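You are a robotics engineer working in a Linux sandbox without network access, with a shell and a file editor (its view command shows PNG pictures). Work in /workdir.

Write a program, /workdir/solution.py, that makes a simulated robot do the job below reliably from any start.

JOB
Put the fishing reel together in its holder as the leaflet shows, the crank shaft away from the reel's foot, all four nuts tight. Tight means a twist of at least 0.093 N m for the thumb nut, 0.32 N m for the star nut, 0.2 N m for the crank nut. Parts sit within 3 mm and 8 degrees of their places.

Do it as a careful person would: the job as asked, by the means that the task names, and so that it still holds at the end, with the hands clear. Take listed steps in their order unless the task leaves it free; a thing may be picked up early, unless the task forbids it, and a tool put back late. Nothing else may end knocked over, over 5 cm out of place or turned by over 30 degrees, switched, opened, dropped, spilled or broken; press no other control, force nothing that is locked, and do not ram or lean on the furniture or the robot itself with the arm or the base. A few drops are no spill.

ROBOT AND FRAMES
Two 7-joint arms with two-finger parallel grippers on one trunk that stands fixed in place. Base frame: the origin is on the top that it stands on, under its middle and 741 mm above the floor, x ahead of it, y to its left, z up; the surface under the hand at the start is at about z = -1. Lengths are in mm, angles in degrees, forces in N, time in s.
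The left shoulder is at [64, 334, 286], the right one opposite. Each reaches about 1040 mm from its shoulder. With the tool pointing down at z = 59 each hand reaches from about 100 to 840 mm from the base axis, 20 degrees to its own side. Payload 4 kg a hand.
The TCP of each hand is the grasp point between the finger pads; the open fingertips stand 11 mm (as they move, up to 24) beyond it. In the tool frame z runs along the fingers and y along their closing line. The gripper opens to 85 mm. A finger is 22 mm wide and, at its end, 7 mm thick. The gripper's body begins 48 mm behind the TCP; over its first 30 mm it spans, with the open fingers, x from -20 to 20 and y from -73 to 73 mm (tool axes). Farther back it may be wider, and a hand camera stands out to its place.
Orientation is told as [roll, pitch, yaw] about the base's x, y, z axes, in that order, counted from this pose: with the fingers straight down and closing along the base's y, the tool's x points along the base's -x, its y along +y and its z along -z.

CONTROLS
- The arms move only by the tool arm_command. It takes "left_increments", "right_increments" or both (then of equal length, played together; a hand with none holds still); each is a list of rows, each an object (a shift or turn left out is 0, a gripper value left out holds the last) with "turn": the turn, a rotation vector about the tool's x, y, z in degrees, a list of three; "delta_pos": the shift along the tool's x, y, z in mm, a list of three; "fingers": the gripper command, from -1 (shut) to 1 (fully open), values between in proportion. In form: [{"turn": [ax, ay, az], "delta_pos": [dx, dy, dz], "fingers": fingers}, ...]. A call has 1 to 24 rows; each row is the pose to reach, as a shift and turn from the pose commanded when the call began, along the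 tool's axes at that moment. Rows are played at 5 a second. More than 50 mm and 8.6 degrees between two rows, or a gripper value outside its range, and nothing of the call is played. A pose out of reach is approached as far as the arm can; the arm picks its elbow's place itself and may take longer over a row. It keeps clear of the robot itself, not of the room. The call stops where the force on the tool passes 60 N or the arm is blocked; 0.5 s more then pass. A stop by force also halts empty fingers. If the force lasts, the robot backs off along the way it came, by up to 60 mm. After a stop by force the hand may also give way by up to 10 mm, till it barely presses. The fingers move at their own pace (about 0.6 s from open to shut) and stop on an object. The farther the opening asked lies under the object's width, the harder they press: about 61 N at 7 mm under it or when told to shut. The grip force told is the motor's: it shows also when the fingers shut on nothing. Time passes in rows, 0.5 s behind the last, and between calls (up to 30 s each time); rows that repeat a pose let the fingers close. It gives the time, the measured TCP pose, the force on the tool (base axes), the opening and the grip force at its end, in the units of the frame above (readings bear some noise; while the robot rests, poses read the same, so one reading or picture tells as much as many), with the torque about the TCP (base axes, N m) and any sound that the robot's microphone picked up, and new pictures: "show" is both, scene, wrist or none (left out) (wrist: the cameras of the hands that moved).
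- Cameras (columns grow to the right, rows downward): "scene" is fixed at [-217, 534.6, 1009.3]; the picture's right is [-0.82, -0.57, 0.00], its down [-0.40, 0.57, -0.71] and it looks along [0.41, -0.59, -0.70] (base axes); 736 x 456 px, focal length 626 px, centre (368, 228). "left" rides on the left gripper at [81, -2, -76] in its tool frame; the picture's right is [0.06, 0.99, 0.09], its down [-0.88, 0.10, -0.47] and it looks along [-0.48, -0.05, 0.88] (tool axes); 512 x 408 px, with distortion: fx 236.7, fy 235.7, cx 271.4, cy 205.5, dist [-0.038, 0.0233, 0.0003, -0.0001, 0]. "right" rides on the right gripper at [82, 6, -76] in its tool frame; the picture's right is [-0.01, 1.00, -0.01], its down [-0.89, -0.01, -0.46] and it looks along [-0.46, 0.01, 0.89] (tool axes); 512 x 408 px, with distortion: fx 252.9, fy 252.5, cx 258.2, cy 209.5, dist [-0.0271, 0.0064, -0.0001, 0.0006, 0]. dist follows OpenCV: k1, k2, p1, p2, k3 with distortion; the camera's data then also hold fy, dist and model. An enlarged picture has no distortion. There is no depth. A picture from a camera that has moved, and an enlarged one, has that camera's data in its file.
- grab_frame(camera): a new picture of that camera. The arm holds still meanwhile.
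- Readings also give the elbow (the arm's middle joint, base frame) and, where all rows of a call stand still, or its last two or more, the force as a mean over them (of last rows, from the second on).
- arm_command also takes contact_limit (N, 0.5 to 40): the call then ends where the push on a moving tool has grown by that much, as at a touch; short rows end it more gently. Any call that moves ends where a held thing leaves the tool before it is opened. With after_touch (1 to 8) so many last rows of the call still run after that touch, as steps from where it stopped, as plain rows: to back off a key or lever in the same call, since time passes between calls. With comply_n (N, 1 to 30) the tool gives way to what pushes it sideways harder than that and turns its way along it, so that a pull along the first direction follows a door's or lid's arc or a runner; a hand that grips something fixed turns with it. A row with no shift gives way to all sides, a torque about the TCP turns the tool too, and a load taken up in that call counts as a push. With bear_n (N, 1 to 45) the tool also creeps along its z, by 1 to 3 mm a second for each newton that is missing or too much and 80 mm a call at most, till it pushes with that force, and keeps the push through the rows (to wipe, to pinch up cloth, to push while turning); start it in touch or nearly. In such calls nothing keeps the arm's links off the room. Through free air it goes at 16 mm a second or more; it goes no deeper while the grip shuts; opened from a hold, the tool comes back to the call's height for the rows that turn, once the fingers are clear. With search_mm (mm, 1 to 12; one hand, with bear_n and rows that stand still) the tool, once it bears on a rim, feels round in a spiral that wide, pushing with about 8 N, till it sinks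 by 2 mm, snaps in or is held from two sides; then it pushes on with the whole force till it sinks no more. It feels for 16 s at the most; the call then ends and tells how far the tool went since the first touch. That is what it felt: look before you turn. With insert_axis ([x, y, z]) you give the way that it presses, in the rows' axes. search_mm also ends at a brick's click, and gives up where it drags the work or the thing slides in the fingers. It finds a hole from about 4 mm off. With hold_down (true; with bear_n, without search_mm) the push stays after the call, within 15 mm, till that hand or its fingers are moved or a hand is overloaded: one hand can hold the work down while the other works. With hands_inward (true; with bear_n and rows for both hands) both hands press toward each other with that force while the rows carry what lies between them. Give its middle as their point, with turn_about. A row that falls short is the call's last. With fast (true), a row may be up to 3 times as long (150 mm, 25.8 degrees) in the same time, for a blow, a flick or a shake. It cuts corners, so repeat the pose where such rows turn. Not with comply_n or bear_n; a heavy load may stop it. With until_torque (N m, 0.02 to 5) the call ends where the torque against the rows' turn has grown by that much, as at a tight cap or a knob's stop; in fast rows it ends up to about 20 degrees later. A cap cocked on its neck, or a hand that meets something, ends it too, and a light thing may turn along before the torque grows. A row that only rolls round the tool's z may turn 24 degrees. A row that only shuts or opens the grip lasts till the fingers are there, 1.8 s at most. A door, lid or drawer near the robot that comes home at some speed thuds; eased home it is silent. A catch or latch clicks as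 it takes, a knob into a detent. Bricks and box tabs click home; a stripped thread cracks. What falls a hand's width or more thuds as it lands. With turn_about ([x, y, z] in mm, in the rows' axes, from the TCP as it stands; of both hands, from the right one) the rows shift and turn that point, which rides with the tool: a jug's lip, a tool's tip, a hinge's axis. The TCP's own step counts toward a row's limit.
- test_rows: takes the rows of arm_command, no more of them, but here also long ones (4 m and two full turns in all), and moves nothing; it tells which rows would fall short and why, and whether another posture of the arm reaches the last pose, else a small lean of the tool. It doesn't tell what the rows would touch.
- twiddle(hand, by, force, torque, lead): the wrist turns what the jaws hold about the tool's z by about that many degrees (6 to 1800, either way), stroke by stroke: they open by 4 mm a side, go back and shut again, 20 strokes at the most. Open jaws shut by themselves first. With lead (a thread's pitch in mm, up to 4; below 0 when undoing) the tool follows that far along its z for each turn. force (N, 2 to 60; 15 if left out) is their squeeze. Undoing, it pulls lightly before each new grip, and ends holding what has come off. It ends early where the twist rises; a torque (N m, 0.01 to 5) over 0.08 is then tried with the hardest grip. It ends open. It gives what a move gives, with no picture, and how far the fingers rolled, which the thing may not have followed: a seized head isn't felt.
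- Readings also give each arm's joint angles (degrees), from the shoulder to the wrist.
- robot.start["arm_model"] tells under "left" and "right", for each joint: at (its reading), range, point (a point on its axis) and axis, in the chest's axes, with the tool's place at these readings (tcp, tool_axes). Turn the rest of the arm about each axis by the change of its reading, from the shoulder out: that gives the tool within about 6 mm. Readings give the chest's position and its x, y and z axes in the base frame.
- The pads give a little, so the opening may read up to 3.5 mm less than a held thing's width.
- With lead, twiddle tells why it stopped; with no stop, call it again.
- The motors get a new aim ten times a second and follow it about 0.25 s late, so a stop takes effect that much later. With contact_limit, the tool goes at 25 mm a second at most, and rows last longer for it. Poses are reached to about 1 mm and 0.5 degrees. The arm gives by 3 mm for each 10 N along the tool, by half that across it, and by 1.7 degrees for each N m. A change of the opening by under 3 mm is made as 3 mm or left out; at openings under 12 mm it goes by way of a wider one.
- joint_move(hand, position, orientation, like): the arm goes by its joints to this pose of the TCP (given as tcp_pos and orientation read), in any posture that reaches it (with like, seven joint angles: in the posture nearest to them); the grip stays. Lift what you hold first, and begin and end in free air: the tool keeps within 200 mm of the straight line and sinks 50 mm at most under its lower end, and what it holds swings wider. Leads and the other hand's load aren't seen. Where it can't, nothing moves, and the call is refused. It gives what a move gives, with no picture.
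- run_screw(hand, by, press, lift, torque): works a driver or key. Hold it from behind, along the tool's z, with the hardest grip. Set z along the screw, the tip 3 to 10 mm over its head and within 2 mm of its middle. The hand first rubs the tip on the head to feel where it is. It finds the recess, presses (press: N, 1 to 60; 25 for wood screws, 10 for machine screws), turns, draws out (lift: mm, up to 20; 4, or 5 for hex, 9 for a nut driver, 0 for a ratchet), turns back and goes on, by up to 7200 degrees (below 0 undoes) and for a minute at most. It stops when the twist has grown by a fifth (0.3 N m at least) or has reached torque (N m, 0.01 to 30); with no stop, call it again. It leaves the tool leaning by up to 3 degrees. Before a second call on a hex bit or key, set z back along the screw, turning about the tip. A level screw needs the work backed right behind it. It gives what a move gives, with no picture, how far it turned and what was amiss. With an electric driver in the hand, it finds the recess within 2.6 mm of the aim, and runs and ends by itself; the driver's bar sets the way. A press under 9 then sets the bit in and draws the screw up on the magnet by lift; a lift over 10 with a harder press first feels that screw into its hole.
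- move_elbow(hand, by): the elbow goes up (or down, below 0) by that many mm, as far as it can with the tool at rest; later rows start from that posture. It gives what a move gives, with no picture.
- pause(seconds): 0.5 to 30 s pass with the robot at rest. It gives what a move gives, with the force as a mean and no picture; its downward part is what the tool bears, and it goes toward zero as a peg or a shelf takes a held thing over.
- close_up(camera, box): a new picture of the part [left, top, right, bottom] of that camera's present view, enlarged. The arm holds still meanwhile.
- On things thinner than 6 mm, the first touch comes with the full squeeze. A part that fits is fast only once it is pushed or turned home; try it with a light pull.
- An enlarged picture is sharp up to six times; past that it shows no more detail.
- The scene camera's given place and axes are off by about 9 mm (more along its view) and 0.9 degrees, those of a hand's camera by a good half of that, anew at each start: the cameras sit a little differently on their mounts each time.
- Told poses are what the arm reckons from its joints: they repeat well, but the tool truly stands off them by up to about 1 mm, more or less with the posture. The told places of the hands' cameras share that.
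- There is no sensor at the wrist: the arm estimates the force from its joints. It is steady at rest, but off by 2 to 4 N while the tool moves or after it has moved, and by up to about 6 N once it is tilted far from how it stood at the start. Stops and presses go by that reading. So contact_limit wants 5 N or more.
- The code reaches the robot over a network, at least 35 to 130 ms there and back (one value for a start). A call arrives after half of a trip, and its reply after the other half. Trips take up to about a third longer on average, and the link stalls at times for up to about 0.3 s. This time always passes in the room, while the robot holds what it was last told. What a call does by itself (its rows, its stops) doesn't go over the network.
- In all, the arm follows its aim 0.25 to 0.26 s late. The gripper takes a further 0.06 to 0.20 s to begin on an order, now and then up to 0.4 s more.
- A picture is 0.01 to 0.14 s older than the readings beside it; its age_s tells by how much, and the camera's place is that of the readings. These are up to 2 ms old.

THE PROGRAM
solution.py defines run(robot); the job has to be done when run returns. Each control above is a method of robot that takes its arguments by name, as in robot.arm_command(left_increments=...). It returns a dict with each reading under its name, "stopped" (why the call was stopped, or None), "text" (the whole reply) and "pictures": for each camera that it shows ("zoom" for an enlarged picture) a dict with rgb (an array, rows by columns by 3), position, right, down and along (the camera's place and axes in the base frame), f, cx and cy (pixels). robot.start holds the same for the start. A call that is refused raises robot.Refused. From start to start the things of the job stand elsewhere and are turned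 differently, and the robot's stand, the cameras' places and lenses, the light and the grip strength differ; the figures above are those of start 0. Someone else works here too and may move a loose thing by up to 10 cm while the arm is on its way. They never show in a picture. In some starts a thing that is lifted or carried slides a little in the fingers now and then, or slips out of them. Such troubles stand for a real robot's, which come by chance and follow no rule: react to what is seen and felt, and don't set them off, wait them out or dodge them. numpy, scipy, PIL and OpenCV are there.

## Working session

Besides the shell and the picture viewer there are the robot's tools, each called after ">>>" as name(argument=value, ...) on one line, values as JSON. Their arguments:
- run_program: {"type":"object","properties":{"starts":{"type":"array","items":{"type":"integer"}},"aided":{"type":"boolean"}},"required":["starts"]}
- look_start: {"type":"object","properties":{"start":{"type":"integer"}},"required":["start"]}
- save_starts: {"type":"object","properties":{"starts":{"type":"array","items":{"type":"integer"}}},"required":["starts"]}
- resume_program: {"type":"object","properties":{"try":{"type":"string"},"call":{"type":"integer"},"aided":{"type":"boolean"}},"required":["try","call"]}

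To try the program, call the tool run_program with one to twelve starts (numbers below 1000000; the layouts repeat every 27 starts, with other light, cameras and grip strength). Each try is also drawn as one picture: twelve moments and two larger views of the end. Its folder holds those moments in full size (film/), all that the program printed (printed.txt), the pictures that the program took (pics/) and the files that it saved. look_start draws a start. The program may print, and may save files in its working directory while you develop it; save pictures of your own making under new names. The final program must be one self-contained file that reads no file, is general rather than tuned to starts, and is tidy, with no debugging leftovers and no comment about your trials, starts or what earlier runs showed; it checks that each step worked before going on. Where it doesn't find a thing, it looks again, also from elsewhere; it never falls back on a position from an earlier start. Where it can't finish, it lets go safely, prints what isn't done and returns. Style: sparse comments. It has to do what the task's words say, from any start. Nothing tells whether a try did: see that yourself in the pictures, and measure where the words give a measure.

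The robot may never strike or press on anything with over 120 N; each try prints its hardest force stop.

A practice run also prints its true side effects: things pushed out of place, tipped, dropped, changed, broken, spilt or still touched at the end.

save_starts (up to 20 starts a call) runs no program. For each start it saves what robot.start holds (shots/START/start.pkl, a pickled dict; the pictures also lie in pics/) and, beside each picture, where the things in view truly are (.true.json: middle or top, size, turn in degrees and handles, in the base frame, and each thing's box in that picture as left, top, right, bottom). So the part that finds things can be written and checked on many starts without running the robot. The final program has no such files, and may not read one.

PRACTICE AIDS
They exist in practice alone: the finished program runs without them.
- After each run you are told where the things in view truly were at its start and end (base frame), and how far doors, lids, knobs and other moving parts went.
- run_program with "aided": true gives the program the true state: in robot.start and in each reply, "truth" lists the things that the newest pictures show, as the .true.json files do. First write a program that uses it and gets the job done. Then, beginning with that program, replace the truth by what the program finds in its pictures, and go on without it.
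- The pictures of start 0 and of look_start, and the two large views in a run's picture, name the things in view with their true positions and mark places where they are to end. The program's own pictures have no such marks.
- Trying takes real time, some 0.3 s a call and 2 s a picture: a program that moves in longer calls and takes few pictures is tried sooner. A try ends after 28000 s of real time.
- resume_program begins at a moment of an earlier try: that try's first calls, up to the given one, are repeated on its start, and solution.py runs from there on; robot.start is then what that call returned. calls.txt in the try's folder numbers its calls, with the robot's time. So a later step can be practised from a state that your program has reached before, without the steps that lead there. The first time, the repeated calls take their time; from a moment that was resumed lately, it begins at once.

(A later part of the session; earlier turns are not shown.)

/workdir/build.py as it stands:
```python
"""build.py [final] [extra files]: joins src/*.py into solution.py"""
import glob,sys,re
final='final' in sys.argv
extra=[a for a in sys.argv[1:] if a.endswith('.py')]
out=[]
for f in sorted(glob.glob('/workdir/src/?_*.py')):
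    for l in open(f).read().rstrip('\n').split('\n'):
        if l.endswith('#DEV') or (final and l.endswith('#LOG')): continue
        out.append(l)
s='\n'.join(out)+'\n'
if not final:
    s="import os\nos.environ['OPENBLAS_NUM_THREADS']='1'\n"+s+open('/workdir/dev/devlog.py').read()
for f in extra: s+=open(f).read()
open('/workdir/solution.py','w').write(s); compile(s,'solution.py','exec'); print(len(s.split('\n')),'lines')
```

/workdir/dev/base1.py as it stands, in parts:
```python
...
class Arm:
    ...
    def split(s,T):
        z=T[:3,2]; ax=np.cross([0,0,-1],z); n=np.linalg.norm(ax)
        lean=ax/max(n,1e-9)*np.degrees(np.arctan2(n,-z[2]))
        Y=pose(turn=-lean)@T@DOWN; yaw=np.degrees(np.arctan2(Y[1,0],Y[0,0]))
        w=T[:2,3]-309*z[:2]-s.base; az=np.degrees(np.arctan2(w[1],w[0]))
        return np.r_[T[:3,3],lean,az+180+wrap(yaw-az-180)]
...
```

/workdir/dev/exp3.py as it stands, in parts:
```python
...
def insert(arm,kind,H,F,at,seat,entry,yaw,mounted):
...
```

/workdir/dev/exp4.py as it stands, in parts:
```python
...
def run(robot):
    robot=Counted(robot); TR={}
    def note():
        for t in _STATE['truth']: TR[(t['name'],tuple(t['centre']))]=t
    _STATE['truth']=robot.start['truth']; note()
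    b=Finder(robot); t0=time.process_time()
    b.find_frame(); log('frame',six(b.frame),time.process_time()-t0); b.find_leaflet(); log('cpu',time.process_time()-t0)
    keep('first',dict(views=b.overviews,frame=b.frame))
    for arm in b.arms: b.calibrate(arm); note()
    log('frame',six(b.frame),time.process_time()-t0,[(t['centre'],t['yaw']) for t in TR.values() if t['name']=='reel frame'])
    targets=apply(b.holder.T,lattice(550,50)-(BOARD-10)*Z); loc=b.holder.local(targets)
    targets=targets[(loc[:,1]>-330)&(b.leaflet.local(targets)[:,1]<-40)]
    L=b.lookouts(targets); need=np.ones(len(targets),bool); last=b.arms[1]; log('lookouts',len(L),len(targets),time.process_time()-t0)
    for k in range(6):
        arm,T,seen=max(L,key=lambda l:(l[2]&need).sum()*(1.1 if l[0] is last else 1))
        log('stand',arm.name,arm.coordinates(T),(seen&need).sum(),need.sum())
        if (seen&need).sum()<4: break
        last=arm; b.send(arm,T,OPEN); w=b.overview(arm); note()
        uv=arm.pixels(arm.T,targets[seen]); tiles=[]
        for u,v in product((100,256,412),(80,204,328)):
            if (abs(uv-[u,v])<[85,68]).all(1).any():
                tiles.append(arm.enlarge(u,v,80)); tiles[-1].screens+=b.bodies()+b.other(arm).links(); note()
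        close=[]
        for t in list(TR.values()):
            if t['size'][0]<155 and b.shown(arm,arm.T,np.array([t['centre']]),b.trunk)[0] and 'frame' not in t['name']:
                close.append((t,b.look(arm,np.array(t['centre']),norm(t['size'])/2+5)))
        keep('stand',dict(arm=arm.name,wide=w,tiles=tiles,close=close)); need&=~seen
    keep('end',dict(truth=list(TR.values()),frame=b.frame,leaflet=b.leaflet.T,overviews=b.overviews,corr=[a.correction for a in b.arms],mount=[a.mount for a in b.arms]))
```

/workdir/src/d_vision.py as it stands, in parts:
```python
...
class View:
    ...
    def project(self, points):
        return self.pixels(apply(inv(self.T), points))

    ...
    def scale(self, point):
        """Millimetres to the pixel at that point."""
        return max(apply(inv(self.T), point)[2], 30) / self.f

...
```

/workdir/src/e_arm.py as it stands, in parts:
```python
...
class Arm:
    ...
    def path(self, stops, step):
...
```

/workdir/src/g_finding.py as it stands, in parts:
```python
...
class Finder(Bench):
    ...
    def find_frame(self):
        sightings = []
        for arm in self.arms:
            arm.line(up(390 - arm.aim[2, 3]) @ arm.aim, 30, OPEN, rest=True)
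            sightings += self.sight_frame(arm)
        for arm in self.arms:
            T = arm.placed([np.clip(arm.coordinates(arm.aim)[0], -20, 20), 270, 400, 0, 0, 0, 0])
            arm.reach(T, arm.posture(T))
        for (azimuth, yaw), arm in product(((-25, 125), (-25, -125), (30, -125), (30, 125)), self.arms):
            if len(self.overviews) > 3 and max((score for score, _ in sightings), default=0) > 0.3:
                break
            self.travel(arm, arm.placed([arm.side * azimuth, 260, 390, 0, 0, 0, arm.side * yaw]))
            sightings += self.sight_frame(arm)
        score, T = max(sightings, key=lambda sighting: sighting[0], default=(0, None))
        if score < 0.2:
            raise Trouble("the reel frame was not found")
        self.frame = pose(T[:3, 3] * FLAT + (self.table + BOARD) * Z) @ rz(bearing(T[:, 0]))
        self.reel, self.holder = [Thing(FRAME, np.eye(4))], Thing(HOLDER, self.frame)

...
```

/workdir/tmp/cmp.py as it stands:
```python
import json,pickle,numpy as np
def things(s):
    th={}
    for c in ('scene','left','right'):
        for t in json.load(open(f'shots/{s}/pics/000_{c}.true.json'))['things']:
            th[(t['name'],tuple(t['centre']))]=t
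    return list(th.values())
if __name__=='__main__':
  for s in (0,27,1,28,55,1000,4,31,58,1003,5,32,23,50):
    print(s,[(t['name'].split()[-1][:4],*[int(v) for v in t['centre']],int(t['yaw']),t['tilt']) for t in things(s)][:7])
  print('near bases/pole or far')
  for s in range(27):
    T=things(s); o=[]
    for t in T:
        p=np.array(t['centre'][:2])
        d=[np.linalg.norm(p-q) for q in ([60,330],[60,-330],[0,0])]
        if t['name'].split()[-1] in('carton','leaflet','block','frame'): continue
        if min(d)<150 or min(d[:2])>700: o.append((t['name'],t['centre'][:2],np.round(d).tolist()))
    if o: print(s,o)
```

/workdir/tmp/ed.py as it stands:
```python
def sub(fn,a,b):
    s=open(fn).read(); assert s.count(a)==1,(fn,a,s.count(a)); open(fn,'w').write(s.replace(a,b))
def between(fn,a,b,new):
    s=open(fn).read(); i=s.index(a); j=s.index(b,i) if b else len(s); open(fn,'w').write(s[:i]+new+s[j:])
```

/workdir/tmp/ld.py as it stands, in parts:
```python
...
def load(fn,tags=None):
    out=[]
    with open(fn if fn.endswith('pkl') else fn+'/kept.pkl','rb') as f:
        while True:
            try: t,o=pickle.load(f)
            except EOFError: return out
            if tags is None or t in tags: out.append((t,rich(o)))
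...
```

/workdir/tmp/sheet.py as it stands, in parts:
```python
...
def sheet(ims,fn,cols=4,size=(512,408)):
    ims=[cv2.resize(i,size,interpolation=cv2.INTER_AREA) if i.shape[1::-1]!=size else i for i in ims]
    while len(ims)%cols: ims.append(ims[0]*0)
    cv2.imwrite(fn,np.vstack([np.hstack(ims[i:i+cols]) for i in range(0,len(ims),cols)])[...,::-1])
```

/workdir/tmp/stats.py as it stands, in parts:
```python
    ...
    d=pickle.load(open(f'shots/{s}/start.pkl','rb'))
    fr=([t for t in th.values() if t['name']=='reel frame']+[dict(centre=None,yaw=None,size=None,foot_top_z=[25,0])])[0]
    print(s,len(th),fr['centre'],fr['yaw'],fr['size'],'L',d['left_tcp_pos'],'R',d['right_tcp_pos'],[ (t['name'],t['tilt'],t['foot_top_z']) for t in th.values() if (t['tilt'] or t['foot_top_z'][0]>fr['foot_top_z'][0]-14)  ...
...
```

```bash
cd /workdir; for d in runs/017_*; do echo $d; cut -c1-260 $d/log.txt | sed 's/  */ /g'; done
```

```text
runs/017_start112
[5 2] frame? left [ 303.64 -212.4 12. ] 0.61 0.6
[6 2] frame? left [ 270.27 -465.85 12. ] 0.09 0.15
[7 2] frame? left [845.95 -42.49 12. ] 0.13 0.16
[10 4] frame? right [ 261.03 -524.5 12. ] 0.23 0.27
[11 4] frame? right [ 307.98 -217.06 12. ] 0.62 0.63
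[12 4] frame? right [ 595.77 -328.64 12. ] 0.14 0.15
[18 25] frame? left [ 312.65 -202.25 12. ] 0.56 0.59
[19 25] frame? left [ 266.95 -471.47 12. ] 0.22 0.28
[23 30] frame? right [ 311.79 -223.68 12. ] 0.69 0.68
[24 30] frame? right [ 595.36 -345.5 12. ] 0.21 0.22
[25 30] frame? right [849.58 58.78 12. ] 0.09 0.12
[25 30] frame [ 309.45 -222.68 12. 0. 0. 86.5 ] 0.86
[26 30] leaflet 0.28 0.49 [ 28.91 -345.02 -18.89 0. 0. -177.09]
[26 30] cpu 2.4
[64 76] calibrated left [ 3.69 6.87 -4.72 -0.09 -0. 0.17 -2.79 3.75 3.25 0.05 -0.07 -0.45] 0.67 [3.83 3.37 3.36 3.16 3.11 3.1 2.7 ]
[64 76] holder 0.59 [ 1.15 1.34 -0.02 -0.03 0.09 30.29]
[103 130] calibrated right [-0.07 0.48 0.02 -0.08 -0.12 -0.09 -0.79 7.77 -1.87 0.29 0.06 -0.51] 0.72 [3.97 3.52 3.45 3.25 3.19 3.18 2.78]
[103 130] holder 0.6 [ 1.13 1.33 -0.02 -0.17 0.13 30.35]
[103 130] frame [ 313.06 -215.33 7.3 0.03 -0.26 -123.42] 7.08 [([317.0, -219.0, 55.0], -123.0)]
[103 130] lookouts 352 289 7.41
[103 130] stand right [ 0. 360. 361.3 0. 0. -0. 0. ] 116 289
[128 137] stand right [ 60. 500. 361.3 0. -0. 0. -100. ] 82 173
[144 149] stand right [-60. 360. 361.3 0. 0. -0. -50. ] 47 91
[161 158] stand right [ 40. 360. 361.3 0. -0. 0. -100. ] 10 44
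[183 168] stand right [-40. 220. 361.3 0. 0. -0. -50. ] 2 34
runs/017_start115
[5 2] frame? left [ 237.13 -252.89 12. ] 0.53 0.65
[6 2] frame? left [764.72 -78.92 12. ] 0.12 0.15
[7 2] frame? left [ 511.63 -342.84 12. ] 0.08 0.1
[10 4] frame? right [ 257.65 -269.14 12. ] 0.42 0.67
[11 4] frame? right [ 247.5 -513.25 12. ] 0.08 0.14
[12 4] frame? right [ 512.96 -338.01 12. ] 0.17 0.17
[18 26] frame? left [ 242.27 -243.9 12. ] 0.48 0.54
[19 26] frame? left [ 203.19 -458.03 12. ] 0.2 0.29
[23 30] frame? right [ 243.69 -260.6 12. ] 0.69 0.7
[24 30] frame? right [ 514.78 -334.53 12. ] 0.13 0.15
[25 30] frame? right [770.66 55.94 12. ] 0.1 0.18
[25 30] frame [ 242.83 -256.92 12. 0. 0. 85.09] 0.86
[26 30] leaflet 0.22 0.41 [ 65.58 -343.17 -21.65 -0. 0. 178.4 ]
[26 30] cpu 2.41
[64 81] calibrated left [-3.96 -4.36 -5.37 -0.01 0.06 -0.05 -2.89 -0.89 -3.85 -0.05 -0.07 -0.4 ] 0.67 [3.59 3.07 3.04 2.97 2.88 2.83 2.5 ]
[64 81] holder 0.63 [-0.21 0.06 -0.01 0.06 0.02 -0.04]
[103 138] calibrated right [-0.27 -0.07 -0.19 -0.05 0.02 0.1 -1.1 2.82 -9.47 0.5 0.58 0.16] 0.68 [3.4 2.97 2.94 2.74 2.72 2.71 2.38]
[103 138] holder 0.65 [-0.05 0. -0.01 0.07 0.07 0.02]
[103 138] frame [ 238.6 -261.35 6.44 -0.11 0.01 -94.86] 7.15 [([244.0, -262.0, 55.0], -95.0)]
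[103 138] lookouts 347 291 7.49
[103 138] stand right [ 40. 360. 360.44 0. 0. -0. -50. ] 113 291
[128 148] stand right [-80. 360. 360.44 0. 0. -0. 0. ] 94 178
[144 158] stand right [ 80. 360. 360.44 0. -0. 0. -100. ] 29 84
[161 174] stand right [ 20. 500. 360.44 0. 0. -0. -50. ] 14 55
[180 185] stand right [-80. 360. 360.44 0. 0. -0. -50. ] 8 41
[196 193] stand right [-60. 220. 360.44 0. 0. -0. -50. ] 3 33
runs/017_start127
[5 2] frame? left [331.59 141.63 12. ] 0.18 0.75
[8 4] frame? right [310.34 107.63 12. ] 0.69 0.7
[9 4] frame? right [ 463.56 -129.94 12. ] 0.11 0.15
[15 25] frame? left [ 71.53 199.6 12. ] 0.21 0.21
[16 25] frame? left [321.22 107.15 12. ] 0.61 0.66
[20 31] frame? right [313.69 101.68 12. ] 0.61 0.6
[20 31] frame [312.48 104.32 12. 0. 0. 43.47] 0.52
[21 31] leaflet 0.26 0.53 [ 71.95 -340.4 -17.43 0. 0. -179.76]
[21 31] cpu 2.03
[59 74] calibrated left [ 8. -2.04 2.48 -0.09 -0.01 -0.22 -2.48 2.76 -0.68 -0.26 -0.1 0.03] 0.71 [3.91 3.49 3.33 3.14 3.12 3.12 2.67]
[59 74] holder 0.67 [-0.02 0.15 -0.01 -0.07 0.05 -0.15]
[96 122] calibrated right [ 0.16 0.53 0.66 0.02 -0.06 -0.04 0.12 2.63 6.08 -0.54 -0.25 0.13] 0.66 [3.72 3.29 3.26 3.07 3.02 2.97 2.57]
[96 122] holder 0.68 [-0.09 0.04 -0.01 -0.1 -0. -0.08]
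[96 122] frame [ 320.64 102.81 15.14 0.05 -0.12 -136.79] 6.64 [([324.0, 99.0, 62.0], -137.0)]
[96 122] lookouts 271 276 6.93
[96 122] stand right [ 60. 500. 369.14 0. -0. 0. -100. ] 111 276
[121 132] stand left [ 0. 500. 369.14 0. -0. 0. -100. ] 66 165
[144 154] stand left [-80. 500. 369.14 0. 0. -0. 0. ] 43 99
[144 154] tight route 5.17
[164 169] stand right [ 80. 220. 369.14 0. 0. -0. -50. ] 12 56
[167 181] tight route 4.64
[184 192] stand left [ 0. 500. 369.14 0. 0. -0. 0. ] 8 44
[210 211] stand right [ 80. 500. 369.14 0. 0. -0. 0. ] 4 36
```

```bash
cd /workdir; python3 - <<'EOF'
import sys; sys.path.insert(0,'tmp')
from ed import *
sub('src/g_finding.py','default=0) > 0.3:','default=0) > 0.45:')
sub('src/g_finding.py','if score < 0.2:','if score < 0.32:')
sub('dev/exp4.py','.sum()<4: break','.sum()<6: break')
EOF
python3 build.py dev/exp4.py
```

```text
1046 lines
```

>>> run_program(starts=[109,113,131,124,129,122,123,132,119], aided=true)

```text
start 109: the program ran to its end; ended at 175 s after 209 calls; force stops 0; side effects: none; picture: runs/018_start109/film.png
truly, at the start (base frame, mm): spacer pillar middle [359.0, 39.0, 17.0], turned 14.0 degrees; spacer pillar middle [507.0, -66.0, 17.0], turned 1.0 degrees; spacer pillar middle [465.0, -66.0, 17.0], turned 77.0 degrees; line spool middle [165.0, -121.0, 30.0], turned 64.0 degrees; bridge plate middle [49.0, -182.0, 29.0], turned 40.0 degrees; small gear middle [233.0, -208.0, 3.0], turned 59.0 degrees; large gear middle [303.0, 94.0, 2.0], turned 142.0 degrees; drag collar middle [493.0, -140.0, 7.0], turned -22.0 degrees; gear cover middle [562.0, -345.0, 11.0], turned -115.0 degrees; double crank middle [411.0, -192.0, 13.0], turned -63.0 degrees; thumb nut middle [142.0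, 78.0, 4.0], turned 138.0 degrees; thumb nut middle [374.0, 7.0, 4.0], turned -64.0 degrees; star nut middle [272.0, -373.0, 3.0], turned -18.0 degrees; crank nut middle [553.0, -136.0, 6.0], turned -25.0 degrees; leaflet middle [535.0, 164.0, 130.0], turned -43.0 degrees; reel frame middle [299.0, -76.0, 61.0], turned -46.0 degrees
truly, at the end (base frame, mm): spacer pillar middle [359.0, 39.0, 17.0], turned 14.0 degrees; spacer pillar middle [507.0, -66.0, 17.0], turned 1.0 degrees; spacer pillar middle [465.0, -66.0, 17.0], turned 77.0 degrees; line spool middle [165.0, -121.0, 30.0], turned 64.0 degrees; bridge plate middle [49.0, -182.0, 29.0], turned 40.0 degrees; small gear middle [233.0, -208.0, 3.0], turned 59.0 degrees; large gear middle [303.0, 94.0, 2.0], turned 142.0 degrees; drag collar middle [493.0, -140.0, 7.0], turned -22.0 degrees; gear cover middle [562.0, -345.0, 11.0], turned -115.0 degrees; double crank middle [411.0, -192.0, 13.0], turned -63.0 degrees; thumb nut middle [142.0, 78.0, 4.0], turned 138.0 degrees; thumb nut middle [374.0, 7.0, 4.0], turned -64.0 degrees; star nut middle [272.0, -373.0, 3.0], turned -18.0 degrees; crank nut middle [553.0, -136.0, 6.0], turned -25.0 degrees; float carton middle [235.0, 450.0, 82.0], turned -38.0 degrees; spool block middle [170.0, 174.0, 10.0], turned -10.0 degrees

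start 113: the program ran to its end; ended at 174 s after 197 calls; force stops 0; side effects: none; picture: runs/018_start113/film.png
truly, at the start (base frame, mm): spacer pillar middle [496.0, -284.0, 14.0], turned -152.0 degrees; spacer pillar middle [484.0, -11.0, 0.0], turned -137.0 degrees; spacer pillar middle [319.0, -120.0, 14.0], turned 53.0 degrees; line spool middle [426.0, -290.0, 29.0], turned 93.0 degrees; bridge plate middle [196.0, 74.0, 26.0], turned 96.0 degrees; small gear middle [423.0, -168.0, 0.0], turned 8.0 degrees; large gear middle [456.0, 18.0, -2.0], turned -49.0 degrees; drag collar middle [224.0, -36.0, 3.0], turned 4.0 degrees; gear cover middle [167.0, -539.0, 7.0], turned 51.0 degrees; double crank middle [292.0, -388.0, 9.0], turned -18.0 degrees; thumb nut middle [174.0, -224.0, 1.0], turned -34.0 degrees; thumb nut middle [447.0, -400.0, 1.0], turned -94.0 degrees; star nut middle [257.0, -449.0, 0.0], turned -154.0 degrees; crank nut middle [359.0, -444.0, 2.0], turned -128.0 degrees; fishing line carton middle [639.0, -693.0, 144.0], turned 163.0 degrees; leaflet middle [624.0, -193.0, 126.0], turned -84.0 degrees
truly, at the end (base frame, mm): spacer pillar middle [496.0, -284.0, 14.0], turned -152.0 degrees; spacer pillar middle [484.0, -11.0, 0.0], turned -137.0 degrees; spacer pillar middle [319.0, -120.0, 14.0], turned 53.0 degrees; line spool middle [426.0, -290.0, 29.0], turned 93.0 degrees; bridge plate middle [196.0, 74.0, 26.0], turned 96.0 degrees; small gear middle [423.0, -168.0, 0.0], turned 8.0 degrees; large gear middle [456.0, 18.0, -2.0], turned -49.0 degrees; drag collar middle [224.0, -36.0, 3.0], turned 4.0 degrees; gear cover middle [167.0, -539.0, 7.0], turned 51.0 degrees; double crank middle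 [292.0, -388.0, 9.0], turned -18.0 degrees; thumb nut middle [174.0, -224.0, 1.0], turned -34.0 degrees; thumb nut middle [447.0, -400.0, 1.0], turned -94.0 degrees; star nut middle [257.0, -449.0, 0.0], turned -154.0 degrees; crank nut middle [359.0, -444.0, 2.0], turned -128.0 degrees; spool block middle [366.0, -33.0, 7.0], turned -67.0 degrees

start 131: the program ran to its end; ended at 166 s after 197 calls; force stops 0; side effects: none; picture: runs/018_start131/film.png
truly, at the start (base frame, mm): spacer pillar middle [456.0, -67.0, 11.0], turned 72.0 degrees; spacer pillar middle [251.0, 202.0, -3.0], turned 122.0 degrees; spacer pillar middle [301.0, 235.0, 11.0], turned -14.0 degrees; line spool middle [433.0, -4.0, 26.0], turned -124.0 degrees; bridge plate middle [531.0, 416.0, 23.0], turned -31.0 degrees; small gear middle [342.0, 329.0, -3.0], turned -110.0 degrees; large gear middle [214.0, 179.0, -4.0], turned -58.0 degrees; drag collar middle [206.0, 266.0, 1.0], turned -171.0 degrees; gear cover middle [66.0, 143.0, 5.0], turned 84.0 degrees; double crank middle [192.0, -165.0, 7.0], turned 34.0 degrees; thumb nut middle [377.0, 265.0, -2.0], turned 76.0 degrees; thumb nut middle [222.0, -13.0, -2.0], turned 171.0 degrees; star nut middle [406.0, 129.0, -3.0], turned -34.0 degrees; crank nut middle [608.0, 58.0, 0.0], turned 80.0 degrees; leaflet middle [519.0, -194.0, 124.0], turned -133.0 degrees; spool block middle [574.0, 176.0, 4.0], turned -114.0 degrees
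truly, at the end (base frame, mm): spacer pillar middle [456.0, -67.0, 11.0], turned 72.0 degrees; spacer pillar middle [251.0, 202.0, -3.0], turned 122.0 degrees; spacer pillar middle [301.0, 235.0, 11.0], turned -14.0 degrees; line spool middle [433.0, -4.0, 26.0], turned -124.0 degrees; bridge plate middle [531.0, 416.0, 23.0], turned -31.0 degrees; small gear middle [342.0, 329.0, -3.0], turned -110.0 degrees; large gear middle [214.0, 179.0, -4.0], turned -58.0 degrees; drag collar middle [206.0, 266.0, 1.0], turned -171.0 degrees; gear cover middle [66.0, 143.0, 5.0], turned 84.0 degrees; double crank middle [192.0, -165.0, 7.0], turned 34.0 degrees; thumb nut middle [377.0, 265.0, -2.0], turned 76.0 degrees; thumb nut middle [222.0, -13.0, -2.0], turned 171.0 degrees; star nut middle [406.0, 129.0, -3.0], turned -34.0 degrees; crank nut middle [608.0, 58.0, 0.0], turned 80.0 degrees

start 124: the program ran to its end; ended at 166 s after 181 calls; force stops 0; side effects: none; picture: runs/018_start124/film.png
truly, at the start (base frame, mm): spacer pillar middle [431.0, -34.0, 11.0], turned 148.0 degrees; spacer pillar middle [465.0, -197.0, 11.0], turned -141.0 degrees; spacer pillar middle [256.0, -447.0, 11.0], turned -77.0 degrees; line spool middle [366.0, -48.0, 30.0], turned -89.0 degrees; bridge plate middle [221.0, -19.0, 23.0], turned -114.0 degrees; small gear middle [180.0, -368.0, -3.0], turned -58.0 degrees; large gear middle [489.0, -213.0, -5.0], turned -139.0 degrees; drag collar middle [173.0, -209.0, 0.0], turned 62.0 degrees; gear cover middle [466.0, -321.0, 4.0], turned -65.0 degrees; double crank middle [459.0, -542.0, 6.0], turned -88.0 degrees; thumb nut middle [244.0, -420.0, -2.0], turned 44.0 degrees; thumb nut middle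 [328.0, -184.0, -2.0], turned -81.0 degrees; star nut middle [145.0, -534.0, -3.0], turned 75.0 degrees; crank nut middle [334.0, -488.0, -1.0], turned 152.0 degrees; leaflet middle [644.0, -204.0, 123.0], turned -83.0 degrees; float carton middle [609.0, 201.0, 41.0], turned -77.0 degrees
truly, at the end (base frame, mm): spacer pillar middle [431.0, -34.0, 11.0], turned 148.0 degrees; spacer pillar middle [465.0, -197.0, 11.0], turned -141.0 degrees; spacer pillar middle [256.0, -447.0, 11.0], turned -77.0 degrees; line spool middle [366.0, -48.0, 30.0], turned -89.0 degrees; bridge plate middle [221.0, -19.0, 23.0], turned -114.0 degrees; small gear middle [180.0, -368.0, -3.0], turned -58.0 degrees; large gear middle [489.0, -213.0, -5.0], turned -139.0 degrees; drag collar middle [173.0, -209.0, 0.0], turned 62.0 degrees; gear cover middle [466.0, -321.0, 4.0], turned -65.0 degrees; double crank middle [459.0, -542.0, 6.0], turned -88.0 degrees; thumb nut middle [244.0, -420.0, -2.0], turned 44.0 degrees; thumb nut middle [328.0, -184.0, -2.0], turned -81.0 degrees; star nut middle [145.0, -534.0, -3.0], turned 75.0 degrees; crank nut middle [334.0, -488.0, -1.0], turned 152.0 degrees; spool block middle [367.0, -83.0, 4.0], turned -89.0 degrees

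start 129: the program ran to its end; ended at 153 s after 184 calls; force stops 0; side effects: none; picture: runs/018_start129/film.png
truly, at the start (base frame, mm): spacer pillar middle [543.0, 92.0, 20.0], turned 44.0 degrees; spacer pillar middle [498.0, 106.0, 20.0], turned 89.0 degrees; spacer pillar middle [485.0, 422.0, 34.0], turned 76.0 degrees; line spool middle [363.0, 393.0, 35.0], turned 148.0 degrees; bridge plate middle [163.0, 136.0, 32.0], turned 124.0 degrees; small gear middle [572.0, 160.0, 6.0], turned -59.0 degrees; large gear middle [308.0, -42.0, 4.0], turned 83.0 degrees; drag collar middle [443.0, -135.0, 9.0], turned 100.0 degrees; gear cover middle [251.0, -175.0, 13.0], turned 60.0 degrees; double crank middle [429.0, -41.0, 15.0], turned 102.0 degrees; thumb nut middle [309.0, 480.0, 7.0], turned 40.0 degrees; thumb nut middle [91.0, 112.0, 7.0], turned -90.0 degrees; star nut middle [361.0, -1.0, 6.0], turned 45.0 degrees; crank nut middle [394.0, 283.0, 8.0], turned -43.0 degrees; spool block middle [510.0, 404.0, 13.0], turned -82.0 degrees; reel frame middle [358.0, 149.0, 64.0], turned -66.0 degrees
truly, at the end (base frame, mm): spacer pillar middle [543.0, 92.0, 20.0], turned 44.0 degrees; spacer pillar middle [498.0, 106.0, 20.0], turned 89.0 degrees; spacer pillar middle [485.0, 422.0, 34.0], turned 76.0 degrees; line spool middle [363.0, 393.0, 35.0], turned 148.0 degrees; bridge plate middle [163.0, 136.0, 32.0], turned 124.0 degrees; small gear middle [572.0, 160.0, 6.0], turned -59.0 degrees; large gear middle [308.0, -42.0, 4.0], turned 83.0 degrees; drag collar middle [443.0, -135.0, 9.0], turned 100.0 degrees; gear cover middle [251.0, -175.0, 13.0], turned 60.0 degrees; double crank middle [429.0, -41.0, 15.0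], turned 102.0 degrees; thumb nut middle [309.0, 480.0, 7.0], turned 40.0 degrees; thumb nut middle [91.0, 112.0, 7.0], turned -90.0 degrees; star nut middle [361.0, -1.0, 6.0], turned 45.0 degrees; crank nut middle [394.0, 283.0, 8.0], turned -43.0 degrees; reel frame middle [358.0, 149.0, 64.0], turned -66.0 degrees

start 122: the program ran to its end; ended at 210 s after 207 calls; force stops 0; side effects: none; picture: runs/018_start122/film.png
truly, at the start (base frame, mm): spacer pillar middle [336.0, 101.0, 11.0], turned -62.0 degrees; spacer pillar middle [503.0, 127.0, 11.0], turned -81.0 degrees; spacer pillar middle [461.0, 249.0, 11.0], turned -65.0 degrees; line spool middle [167.0, 244.0, 26.0], turned -114.0 degrees; bridge plate middle [377.0, 333.0, 23.0], turned 59.0 degrees; small gear middle [357.0, 121.0, -3.0], turned 49.0 degrees; large gear middle [425.0, 19.0, -5.0], turned 2.0 degrees; gear cover middle [78.0, -125.0, 4.0], turned -143.0 degrees; double crank middle [359.0, -58.0, 6.0], turned 145.0 degrees; thumb nut middle [388.0, 39.0, -2.0], turned -139.0 degrees; thumb nut middle [74.0, 76.0, -2.0], turned 49.0 degrees; star nut middle [113.0, 178.0, -3.0], turned 29.0 degrees; crank nut middle [115.0, -246.0, -1.0], turned 73.0 degrees; leaflet middle [462.0, -216.0, 123.0], turned -133.0 degrees; reel frame middle [256.0, 47.0, 55.0], turned -135.0 degrees; spool block middle [496.0, 194.0, 4.0], turned -173.0 degrees
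truly, at the end (base frame, mm): spacer pillar middle [336.0, 101.0, 11.0], turned -62.0 degrees; spacer pillar middle [503.0, 127.0, 11.0], turned -81.0 degrees; spacer pillar middle [461.0, 249.0, 11.0], turned -65.0 degrees; line spool middle [167.0, 244.0, 26.0], turned -114.0 degrees; bridge plate middle [377.0, 333.0, 23.0], turned 59.0 degrees; small gear middle [357.0, 121.0, -3.0], turned 49.0 degrees; large gear middle [425.0, 19.0, -5.0], turned 2.0 degrees; gear cover middle [78.0, -125.0, 4.0], turned -143.0 degrees; double crank middle [359.0, -58.0, 6.0], turned 145.0 degrees; thumb nut middle [388.0, 39.0, -2.0], turned -139.0 degrees; thumb nut middle [74.0, 76.0, -2.0], turned 49.0 degrees; star nut middle [113.0, 178.0, -3.0], turned 29.0 degrees; crank nut middle [115.0, -246.0, -1.0], turned 73.0 degrees; reel frame middle [256.0, 47.0, 55.0], turned -135.0 degrees

start 123: the program ran to its end; ended at 193 s after 200 calls; force stops 0; side effects: none; picture: runs/018_start123/film.png
truly, at the start (base frame, mm): spacer pillar middle [460.0, -320.0, 32.0], turned 12.0 degrees; spacer pillar middle [159.0, -152.0, 18.0], turned -91.0 degrees; spacer pillar middle [191.0, -269.0, 18.0], turned -129.0 degrees; line spool middle [497.0, -60.0, 33.0], turned 23.0 degrees; bridge plate middle [267.0, -7.0, 30.0], turned -111.0 degrees; small gear middle [248.0, -463.0, 4.0], turned -43.0 degrees; large gear middle [85.0, -20.0, 2.0], turned 142.0 degrees; drag collar middle [312.0, -202.0, 7.0], turned 45.0 degrees; double crank middle [374.0, -683.0, 13.0], turned 108.0 degrees; thumb nut middle [458.0, -319.0, 5.0], turned 138.0 degrees; thumb nut middle [470.0, -230.0, 5.0], turned 82.0 degrees; star nut middle [208.0, -220.0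, 4.0], turned -73.0 degrees; crank nut middle [441.0, -251.0, 6.0], turned 13.0 degrees; leaflet middle [613.0, -333.0, 130.0], turned -94.0 degrees; spool block middle [383.0, -97.0, 11.0], turned -90.0 degrees; float carton middle [586.0, 149.0, 48.0], turned -79.0 degrees
truly, at the end (base frame, mm): spacer pillar middle [460.0, -320.0, 32.0], turned 12.0 degrees; spacer pillar middle [159.0, -152.0, 18.0], turned -91.0 degrees; spacer pillar middle [191.0, -269.0, 18.0], turned -129.0 degrees; line spool middle [497.0, -60.0, 33.0], turned 23.0 degrees; bridge plate middle [267.0, -7.0, 30.0], turned -111.0 degrees; small gear middle [248.0, -463.0, 4.0], turned -43.0 degrees; large gear middle [85.0, -20.0, 2.0], turned 142.0 degrees; drag collar middle [312.0, -202.0, 7.0], turned 45.0 degrees; gear cover middle [157.0, -629.0, 11.0], turned -75.0 degrees; double crank middle [374.0, -683.0, 13.0], turned 108.0 degrees; thumb nut middle [458.0, -319.0, 5.0], turned 138.0 degrees; thumb nut middle [470.0, -230.0, 5.0], turned 82.0 degrees; star nut middle [208.0, -220.0, 4.0], turned -73.0 degrees; crank nut middle [441.0, -251.0, 6.0], turned 13.0 degrees

start 132: the program ran to its end; ended at 151 s after 173 calls; force stops 0; side effects: none; picture: runs/018_start132/film.png
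truly, at the start (base frame, mm): spacer pillar middle [291.0, 239.0, 31.0], turned 143.0 degrees; spacer pillar middle [481.0, 469.0, 15.0], turned -164.0 degrees; spacer pillar middle [266.0, 295.0, 15.0], turned 83.0 degrees; line spool middle [36.0, 239.0, 30.0], turned 86.0 degrees; bridge plate middle [199.0, 462.0, 27.0], turned 69.0 degrees; small gear middle [142.0, -12.0, 1.0], turned -141.0 degrees; large gear middle [383.0, -187.0, 0.0], turned 151.0 degrees; drag collar middle [452.0, 197.0, 5.0], turned -24.0 degrees; gear cover middle [265.0, -89.0, 9.0], turned 94.0 degrees; double crank middle [493.0, -67.0, 11.0], turned -101.0 degrees; thumb nut middle [454.0, 95.0, 2.0], turned -79.0 degrees; thumb nut middle [200.0, 276.0, 2.0], turned 51.0 degrees; star nut middle [504.0, 388.0, 1.0], turned -105.0 degrees; crank nut middle [296.0, 17.0, 4.0], turned 170.0 degrees; spool block middle [402.0, 417.0, 8.0], turned -96.0 degrees; float carton middle [655.0, 583.0, 80.0], turned -123.0 degrees
truly, at the end (base frame, mm): spacer pillar middle [291.0, 239.0, 31.0], turned 143.0 degrees; spacer pillar middle [481.0, 469.0, 15.0], turned -164.0 degrees; spacer pillar middle [266.0, 295.0, 15.0], turned 83.0 degrees; line spool middle [36.0, 239.0, 30.0], turned 86.0 degrees; bridge plate middle [199.0, 462.0, 27.0], turned 69.0 degrees; small gear middle [142.0, -12.0, 1.0], turned -141.0 degrees; large gear middle [383.0, -187.0, 0.0], turned 151.0 degrees; drag collar middle [452.0, 197.0, 5.0], turned -24.0 degrees; gear cover middle [265.0, -89.0, 9.0], turned 94.0 degrees; double crank middle [493.0, -67.0, 11.0], turned -101.0 degrees; thumb nut middle [454.0, 95.0, 2.0], turned -79.0 degrees; thumb nut middle [200.0, 276.0, 2.0], turned 51.0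 degrees; star nut middle [504.0, 388.0, 1.0], turned -105.0 degrees; crank nut middle [296.0, 17.0, 4.0], turned 170.0 degrees; spool block middle [402.0, 417.0, 8.0], turned -96.0 degrees; float carton middle [655.0, 583.0, 80.0], turned -123.0 degrees

start 119: the program crashed; ended at 135 s after 128 calls; force stops 0; side effects: none; picture: runs/018_start119/film.png
truly, at the start (base frame, mm): spacer pillar middle [450.0, -120.0, 19.0], turned -136.0 degrees; spacer pillar middle [519.0, -338.0, 19.0], turned 104.0 degrees; spacer pillar middle [322.0, -152.0, 19.0], turned 96.0 degrees; line spool middle [620.0, -193.0, 34.0], turned 172.0 degrees; bridge plate middle [381.0, -381.0, 31.0], turned -134.0 degrees; small gear middle [381.0, -138.0, 5.0], turned -172.0 degrees; large gear middle [478.0, 18.0, 4.0], turned -164.0 degrees; drag collar middle [658.0, -364.0, 9.0], turned -59.0 degrees; gear cover middle [535.0, -521.0, 13.0], turned 51.0 degrees; double crank middle [812.0, -306.0, 15.0], turned 133.0 degrees; thumb nut middle [473.0, -447.0, 6.0], turned -22.0 degrees; thumb nut middle [298.0, -302.0, 6.0], turned 113.0 degrees; star nut middle [860.0, -435.0, 5.0], turned -74.0 degrees; crank nut middle [607.0, -386.0, 8.0], turned -111.0 degrees; leaflet middle [678.0, 43.0, 132.0], turned -40.0 degrees; spool block middle [405.0, -18.0, 12.0], turned -49.0 degrees
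truly, at the end (base frame, mm): spacer pillar middle [450.0, -120.0, 19.0], turned -136.0 degrees; spacer pillar middle [519.0, -338.0, 19.0], turned 104.0 degrees; spacer pillar middle [322.0, -152.0, 19.0], turned 96.0 degrees; line spool middle [620.0, -193.0, 34.0], turned 172.0 degrees; bridge plate middle [381.0, -381.0, 31.0], turned -134.0 degrees; small gear middle [381.0, -138.0, 5.0], turned -172.0 degrees; large gear middle [478.0, 18.0, 4.0], turned -164.0 degrees; drag collar middle [658.0, -364.0, 9.0], turned -59.0 degrees; gear cover middle [535.0, -521.0, 13.0], turned 51.0 degrees; double crank middle [812.0, -306.0, 15.0], turned 133.0 degrees; thumb nut middle [473.0, -447.0, 6.0], turned -22.0 degrees; thumb nut middle [298.0, -302.0, 6.0], turned 113.0 degrees; star nut middle [860.0, -435.0, 5.0], turned -74.0 degrees; crank nut middle [607.0, -386.0, 8.0], turned -111.0 degrees; reel frame middle [495.0, -231.0, 63.0], turned -41.0 degrees; float carton middle [348.0, 287.0, 49.0], turned -78.0 degrees
Traceback (most recent call last):
  File "solution.py", line 1035, in run
    last=arm; b.send(arm,T,OPEN); w=b.overview(arm); note()
              ~~~~~~^^^^^^^^^^^^
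  File "solution.py", line 846, in send
    self.park(self.other(arm), goal[:3, 3])
    ~~~~~~~~~^^^^^^^^^^^^^^^^^^^^^^^^^^^^^^
  File "solution.py", line 842, in park
    self.travel(arm, best, OPEN)
    ~~~~~~~~~~~^^^^^^^^^^^^^^^^^
  File "solution.py", line 818, in travel
    poses = self.route(arm, goal, arm.width if width is None else width) or [goal]
            ~~~~~~~~~~^^^^^^^^^^^^^^^^^^^^^^^^^^^^^^^^^^^^^^^^^^^^^^^^^^
  File "solution.py", line 813, in route
    raise Trouble("no free way for the %s arm" % arm.name)
<run_path>.Trouble: no free way for the left arm
```

```bash
cd /workdir; for d in runs/018_*; do echo $d; grep -v 'frame?\|cpu\|stand\|holder\|lookouts' $d/log.txt | cut -c1-200 | sed 's/  */ /g' | sed 's/calibrated \([a-z]*\) \[[^]]*\]/cal \1/' | cut -c1-150| tail -n +2; done
```

```text
runs/018_start109
[26 29] leaflet 0.28 0.48 [339.57 9.77 -17.5 -0. 0. -86.98]
[62 67] cal left 0.64 [3.54 3.09 3.05 2.84 2.81 2.81 2.42]
[92 109] tight route 5.8
[104 122] cal right 0.7 [4.12 3.5 3.4 3.23 3.21 3.2 2.78]
[104 122] frame [294.99 -79.09 14.7 -0.13 -0.06 -45.55] 8.55 [([299.0, -76.0, 61.0], -46.0)]
[153 144] tight route 5.94
runs/018_start113
[25 28] leaflet 0.29 0.59 [344.59 34.04 -15.9 -0. 0. -86.19]
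[63 74] cal left 0.68 [3.51 3.16 3. 2.89 2.86 2.83 2.47]
[103 126] cal right 0.65 [3.53 3.16 3.02 2.87 2.85 2.82 2.45]
[103 126] frame [ 283.9 -246.71 10.83 -0.21 -0.08 -87.07] 7.78 [([289.0, -246.0, 58.0], -87.0)]
runs/018_start119
[27 31] leaflet 0.24 0.56 [333.31 47.84 -9.78 -0. 0. -89.49]
[65 78] cal left 0.68 [3.49 3.13 3.04 2.86 2.86 2.84 2.4 ]
[103 125] cal right 0.69 [3.53 3.14 3.08 2.91 2.91 2.88 2.49]
[103 125] frame [ 491.78 -234.68 15.24 0.15 -0.07 -40.9 ] 8.37 [([495.0, -231.0, 63.0], -41.0)]
[128 132] tight route 34.67
runs/018_start122
[25 32] leaflet 0.21 0.42 [ -40.93 -321.03 -20.92 0. -0. -177.43]
[62 75] cal left 0.66 [3.74 3.33 3.24 3.02 3.01 3.01 2.61]
[106 139] cal right 0.62 [3.49 3.24 3.09 2.93 2.93 2.89 2.48]
[106 139] frame [ 251.54 51.21 11.03 -0.22 0.15 -135.08] 8.26 [([256.0, 47.0, 55.0], -135.0)]
[106 139] tight route 7.12
[182 196] tight route 11.07
runs/018_start123
[27 29] leaflet 0.27 0.55 [318.67 2.84 -11.91 -0. 0. -92.85]
[65 77] cal left 0.69 [3.52 3.02 3. 2.9 2.79 2.78 2.41]
[104 130] cal right 0.65 [3.73 3.26 3.18 2.94 2.94 2.88 2.51]
[104 130] frame [ 296.7 -331.9 14.59 -0.15 -0.14 -90.69] 7.92 [([302.0, -332.0, 62.0], -91.0)]
runs/018_start124
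[27 30] leaflet 0.23 0.5 [327.85 87.14 -16.86 -0. 0. -87.5 ]
[65 75] cal left 0.67 [3.36 3. 2.95 2.79 2.77 2.75 2.36]
[102 124] cal right 0.68 [3.74 3.24 3.22 2.96 2.96 2.96 2.53]
[102 124] frame [ 318.1 -311.95 6.45 -0.07 -0.2 -86.02] 7.96 [([323.0, -311.0, 55.0], -86.0)]
runs/018_start129
[25 29] leaflet 0.27 0.48 [ -62.25 -337.44 -10.75 0. -0. 177.72]
[61 67] cal left 0.69 [3.86 3.48 3.31 3.15 3.15 3.15 2.74]
[97 111] cal right 0.64 [3.82 3.36 3.28 3.11 3.1 3.07 2.69]
[97 111] frame [353.89 147.61 15.91 0.11 -0.25 -65.5 ] 7.65 [([358.0, 149.0, 64.0], -66.0)]
runs/018_start131
[25 30] leaflet 0.24 0.48 [ -56.41 -329.22 -16.51 0. 0. -179.74]
[61 68] cal left 0.67 [3.9 3.43 3.22 3.07 3.06 3.06 2.61]
[97 113] cal right 0.67 [3.8 3.31 3.27 3.09 3.03 3.03 2.58]
[97 113] frame [ 318.72 71.58 8.14 0.02 0.09 -133.86] 8.28 [([322.0, 67.0, 55.0], -134.0)]
runs/018_start132
[25 30] leaflet 0.27 0.47 [331.2 11.57 -15.26 -0. -0. -89.82]
[61 68] cal left 0.68 [3.94 3.64 3.35 3.29 3.25 3.24 2.82]
[97 112] cal right 0.71 [4.03 3.56 3.48 3.3 3.24 3.21 2.79]
[97 112] frame [319.1 172.43 10.82 0.04 -0.1 -93.15] 8.43 [([324.0, 172.0, 59.0], -93.0)]
```

```bash
cd /workdir
tail -5 runs/018_start119/log.txt; cat > tmp/t33.py <<'EOF'
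from ld import *
import glob,random
D={}
for d in sorted(glob.glob('runs/01[78]_*')):
    for _,o in load(d,['stand']):
        for t,v in o['close']:
            if t['size'][0]<50 and t['size'][1]<50:
                c=np.array(t['centre']); u=v.project(c); n=int(56/v.scale(c))
                D.setdefault(t['name'],[]).append(cv2.resize((cv2.getRectSubPix(v.rgb,(n,n),tuple(u))/v.cast).clip(0,255).astype('u1'),(84,84),interpolation=cv2.INTER_AREA))
ims=[]
for k in D:
    print(k,len(D[k])); ims+=[D[k][i] for i in np.linspace(0,len(D[k])-1,16).astype(int)]
sheet(ims,'tmp/s.png',16,(84,84))
EOF
python3 tmp/t33.py
```

```text
[103 125] frame [ 491.78 -234.68   15.24    0.15   -0.07  -40.9 ] 8.37 [([495.0, -231.0, 63.0], -41.0)]
[103 125] lookouts 263 277 8.67
[103 125] stand right [  0.   500.   369.24  -0.     0.     0.    50.  ] 134 277
[128 132] stand right [  60.    360.    369.24    0.     -0.      0.   -100.  ] 73 143
[128 132]   tight route 34.67
spacer pillar 81
large gear 27
drag collar 27
thumb nut 59
star nut 28
crank nut 23
small gear 27
```

View /workdir/tmp/s.png

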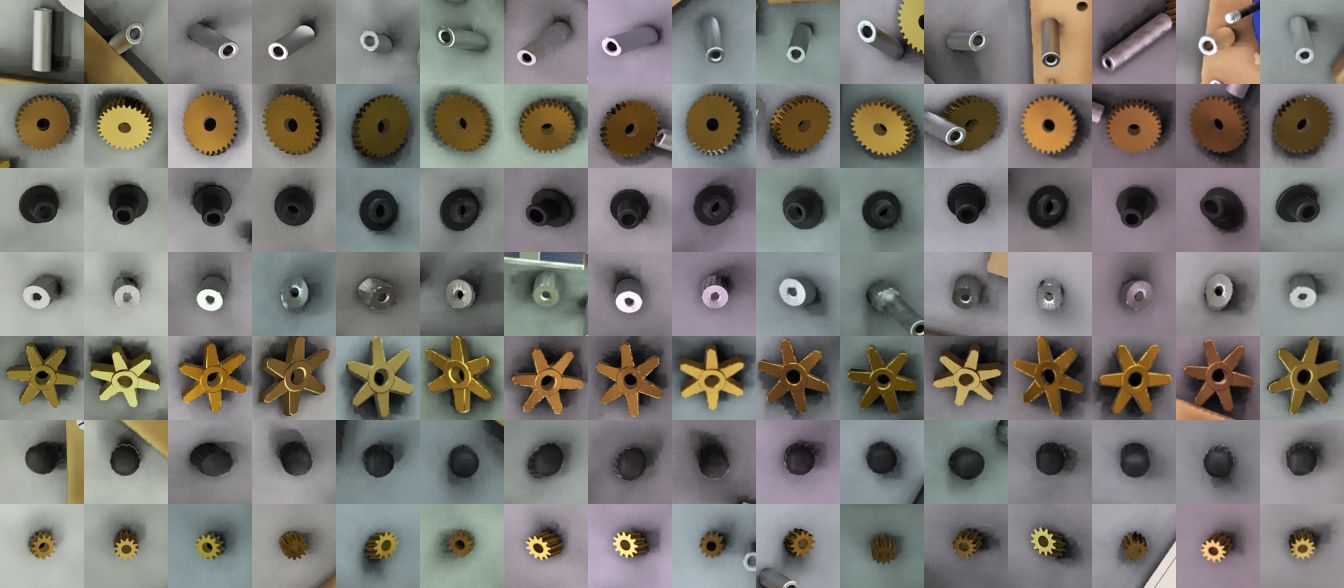

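```bash
cd /workdir; cat > tmp/t34.py <<'EOF'
from ld import *
from cmp import things
import glob
ALL={}
for s in sorted(int(d.split('/')[1]) for d in glob.glob('shots/*')):
    for t in things(s): ALL.setdefault(s%27,{})[(t['name'],tuple(t['centre'][:2]))]=t
for d in sorted(glob.glob('runs/01[78]_*')):
    for _,o in load(d,['end']):
        for t in o['truth']:
            A=ALL[int(d.split('start')[1])%27]
            if not any(k[0]==t['name'] and norm(np.subtract(k[1],t['centre'][:2]))<4 for k in A): A[(t['name'],tuple(t['centre'][:2]))]=t
ALL={s:list(v.values()) for s,v in ALL.items()}
pickle.dump(ALL,open('tmp/layouts.pkl','wb'))
for s,T in ALL.items():
    z=np.median([t['foot_top_z'][0] for t in T]); o=[]
    for t in T:
        if 'carton' in t['name']: o.append((t['name'][:5],t['size'],t['tilt'],t['foot_top_z'][1]-z)); continue
        if t['name']!='reel frame' and (abs(t['foot_top_z'][0]-z)>1.5 or t['tilt']>2):
            n=min((u for u in T if u is not t),key=lambda u:norm(np.subtract(u['centre'],t['centre'])[:2]))
            o.append((t['name'],t['foot_top_z'][0]-z,t['tilt'],n['name'],round(norm(np.subtract(n['centre'],t['centre'])[:2]))))
    print(s,len(T),str(o).replace('np.float64','').replace('.0','').replace("'",''))
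EOF
python3 tmp/t34.py
```

```text
0 19 [(spacer pillar, (16), 0, spacer pillar, 1), (spacer pillar, (16), 0, spacer pillar, 1)]
1 22 [(line spool, (-12), 22, line spool, 1), (line spool, (-12), 22, line spool, 6), (line spool, (-12), 22, line spool, 1), (line spool, (-12), 22, line spool, 6), (float, [280, 170, 100], 90, (170)), (fishi, [300, 160, 80], 90, (300))]
2 16 []
3 16 [(float, [280, 170, 100], 180, (100))]
4 23 [(spacer pillar, (-1), 90, spacer pillar, 1), (fishi, [300, 160, 80], 90, (300)), (spacer pillar, (-1), 90, spacer pillar, 2), (spacer pillar, (-1), 90, spacer pillar, 1), (fishi, [300, 160, 80], 90, (300)), (spacer pillar, (-1), 90, spacer pillar, 3)]
5 23 [(spacer pillar, (-3), 90, spacer pillar, 1), (fishi, [300, 160, 80], 90, (300)), (spacer pillar, (-3), 90, spacer pillar, 1)]
6 16 []
7 18 [(fishi, [300, 160, 80], 90, (300))]
8 16 []
9 16 []
10 16 [(spacer pillar, (16), 0, star nut, 102)]
11 16 []
12 16 []
13 16 [(spacer pillar, (16), 0, thumb nut, 62), (fishi, [300, 160, 80], 0, (80))]
14 19 [(fishi, [300, 160, 80], 0, (80)), (float, [280, 170, 100], 0, (100))]
15 19 [(spacer pillar, (14), 0, thumb nut, 2), (fishi, [300, 160, 80], 0, (80)), (float, [280, 170, 100], 0, (100))]
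16 18 [(line spool, (4), 0, spool block, 35), (float, [280, 170, 100], 0, (100))]
17 16 []
18 16 []
19 18 [(fishi, [300, 160, 80], 90, (160))]
20 16 []
21 18 [(spacer pillar, (14), 0, spool block, 31), (float, [280, 170, 100], 0, (100))]
22 16 [(float, [280, 170, 100], 90, (170))]
23 18 [(spacer pillar, (-2), 90, spacer pillar, 4), (spacer pillar, (-2), 90, spacer pillar, 4)]
24 18 [(spacer pillar, (16), 0, spacer pillar, 61), (float, [280, 170, 100], 90, (170))]
25 16 [(spacer pillar, (12), 0, small gear, 2)]
26 16 [(float, [280, 170, 100], 0, (100))]
```

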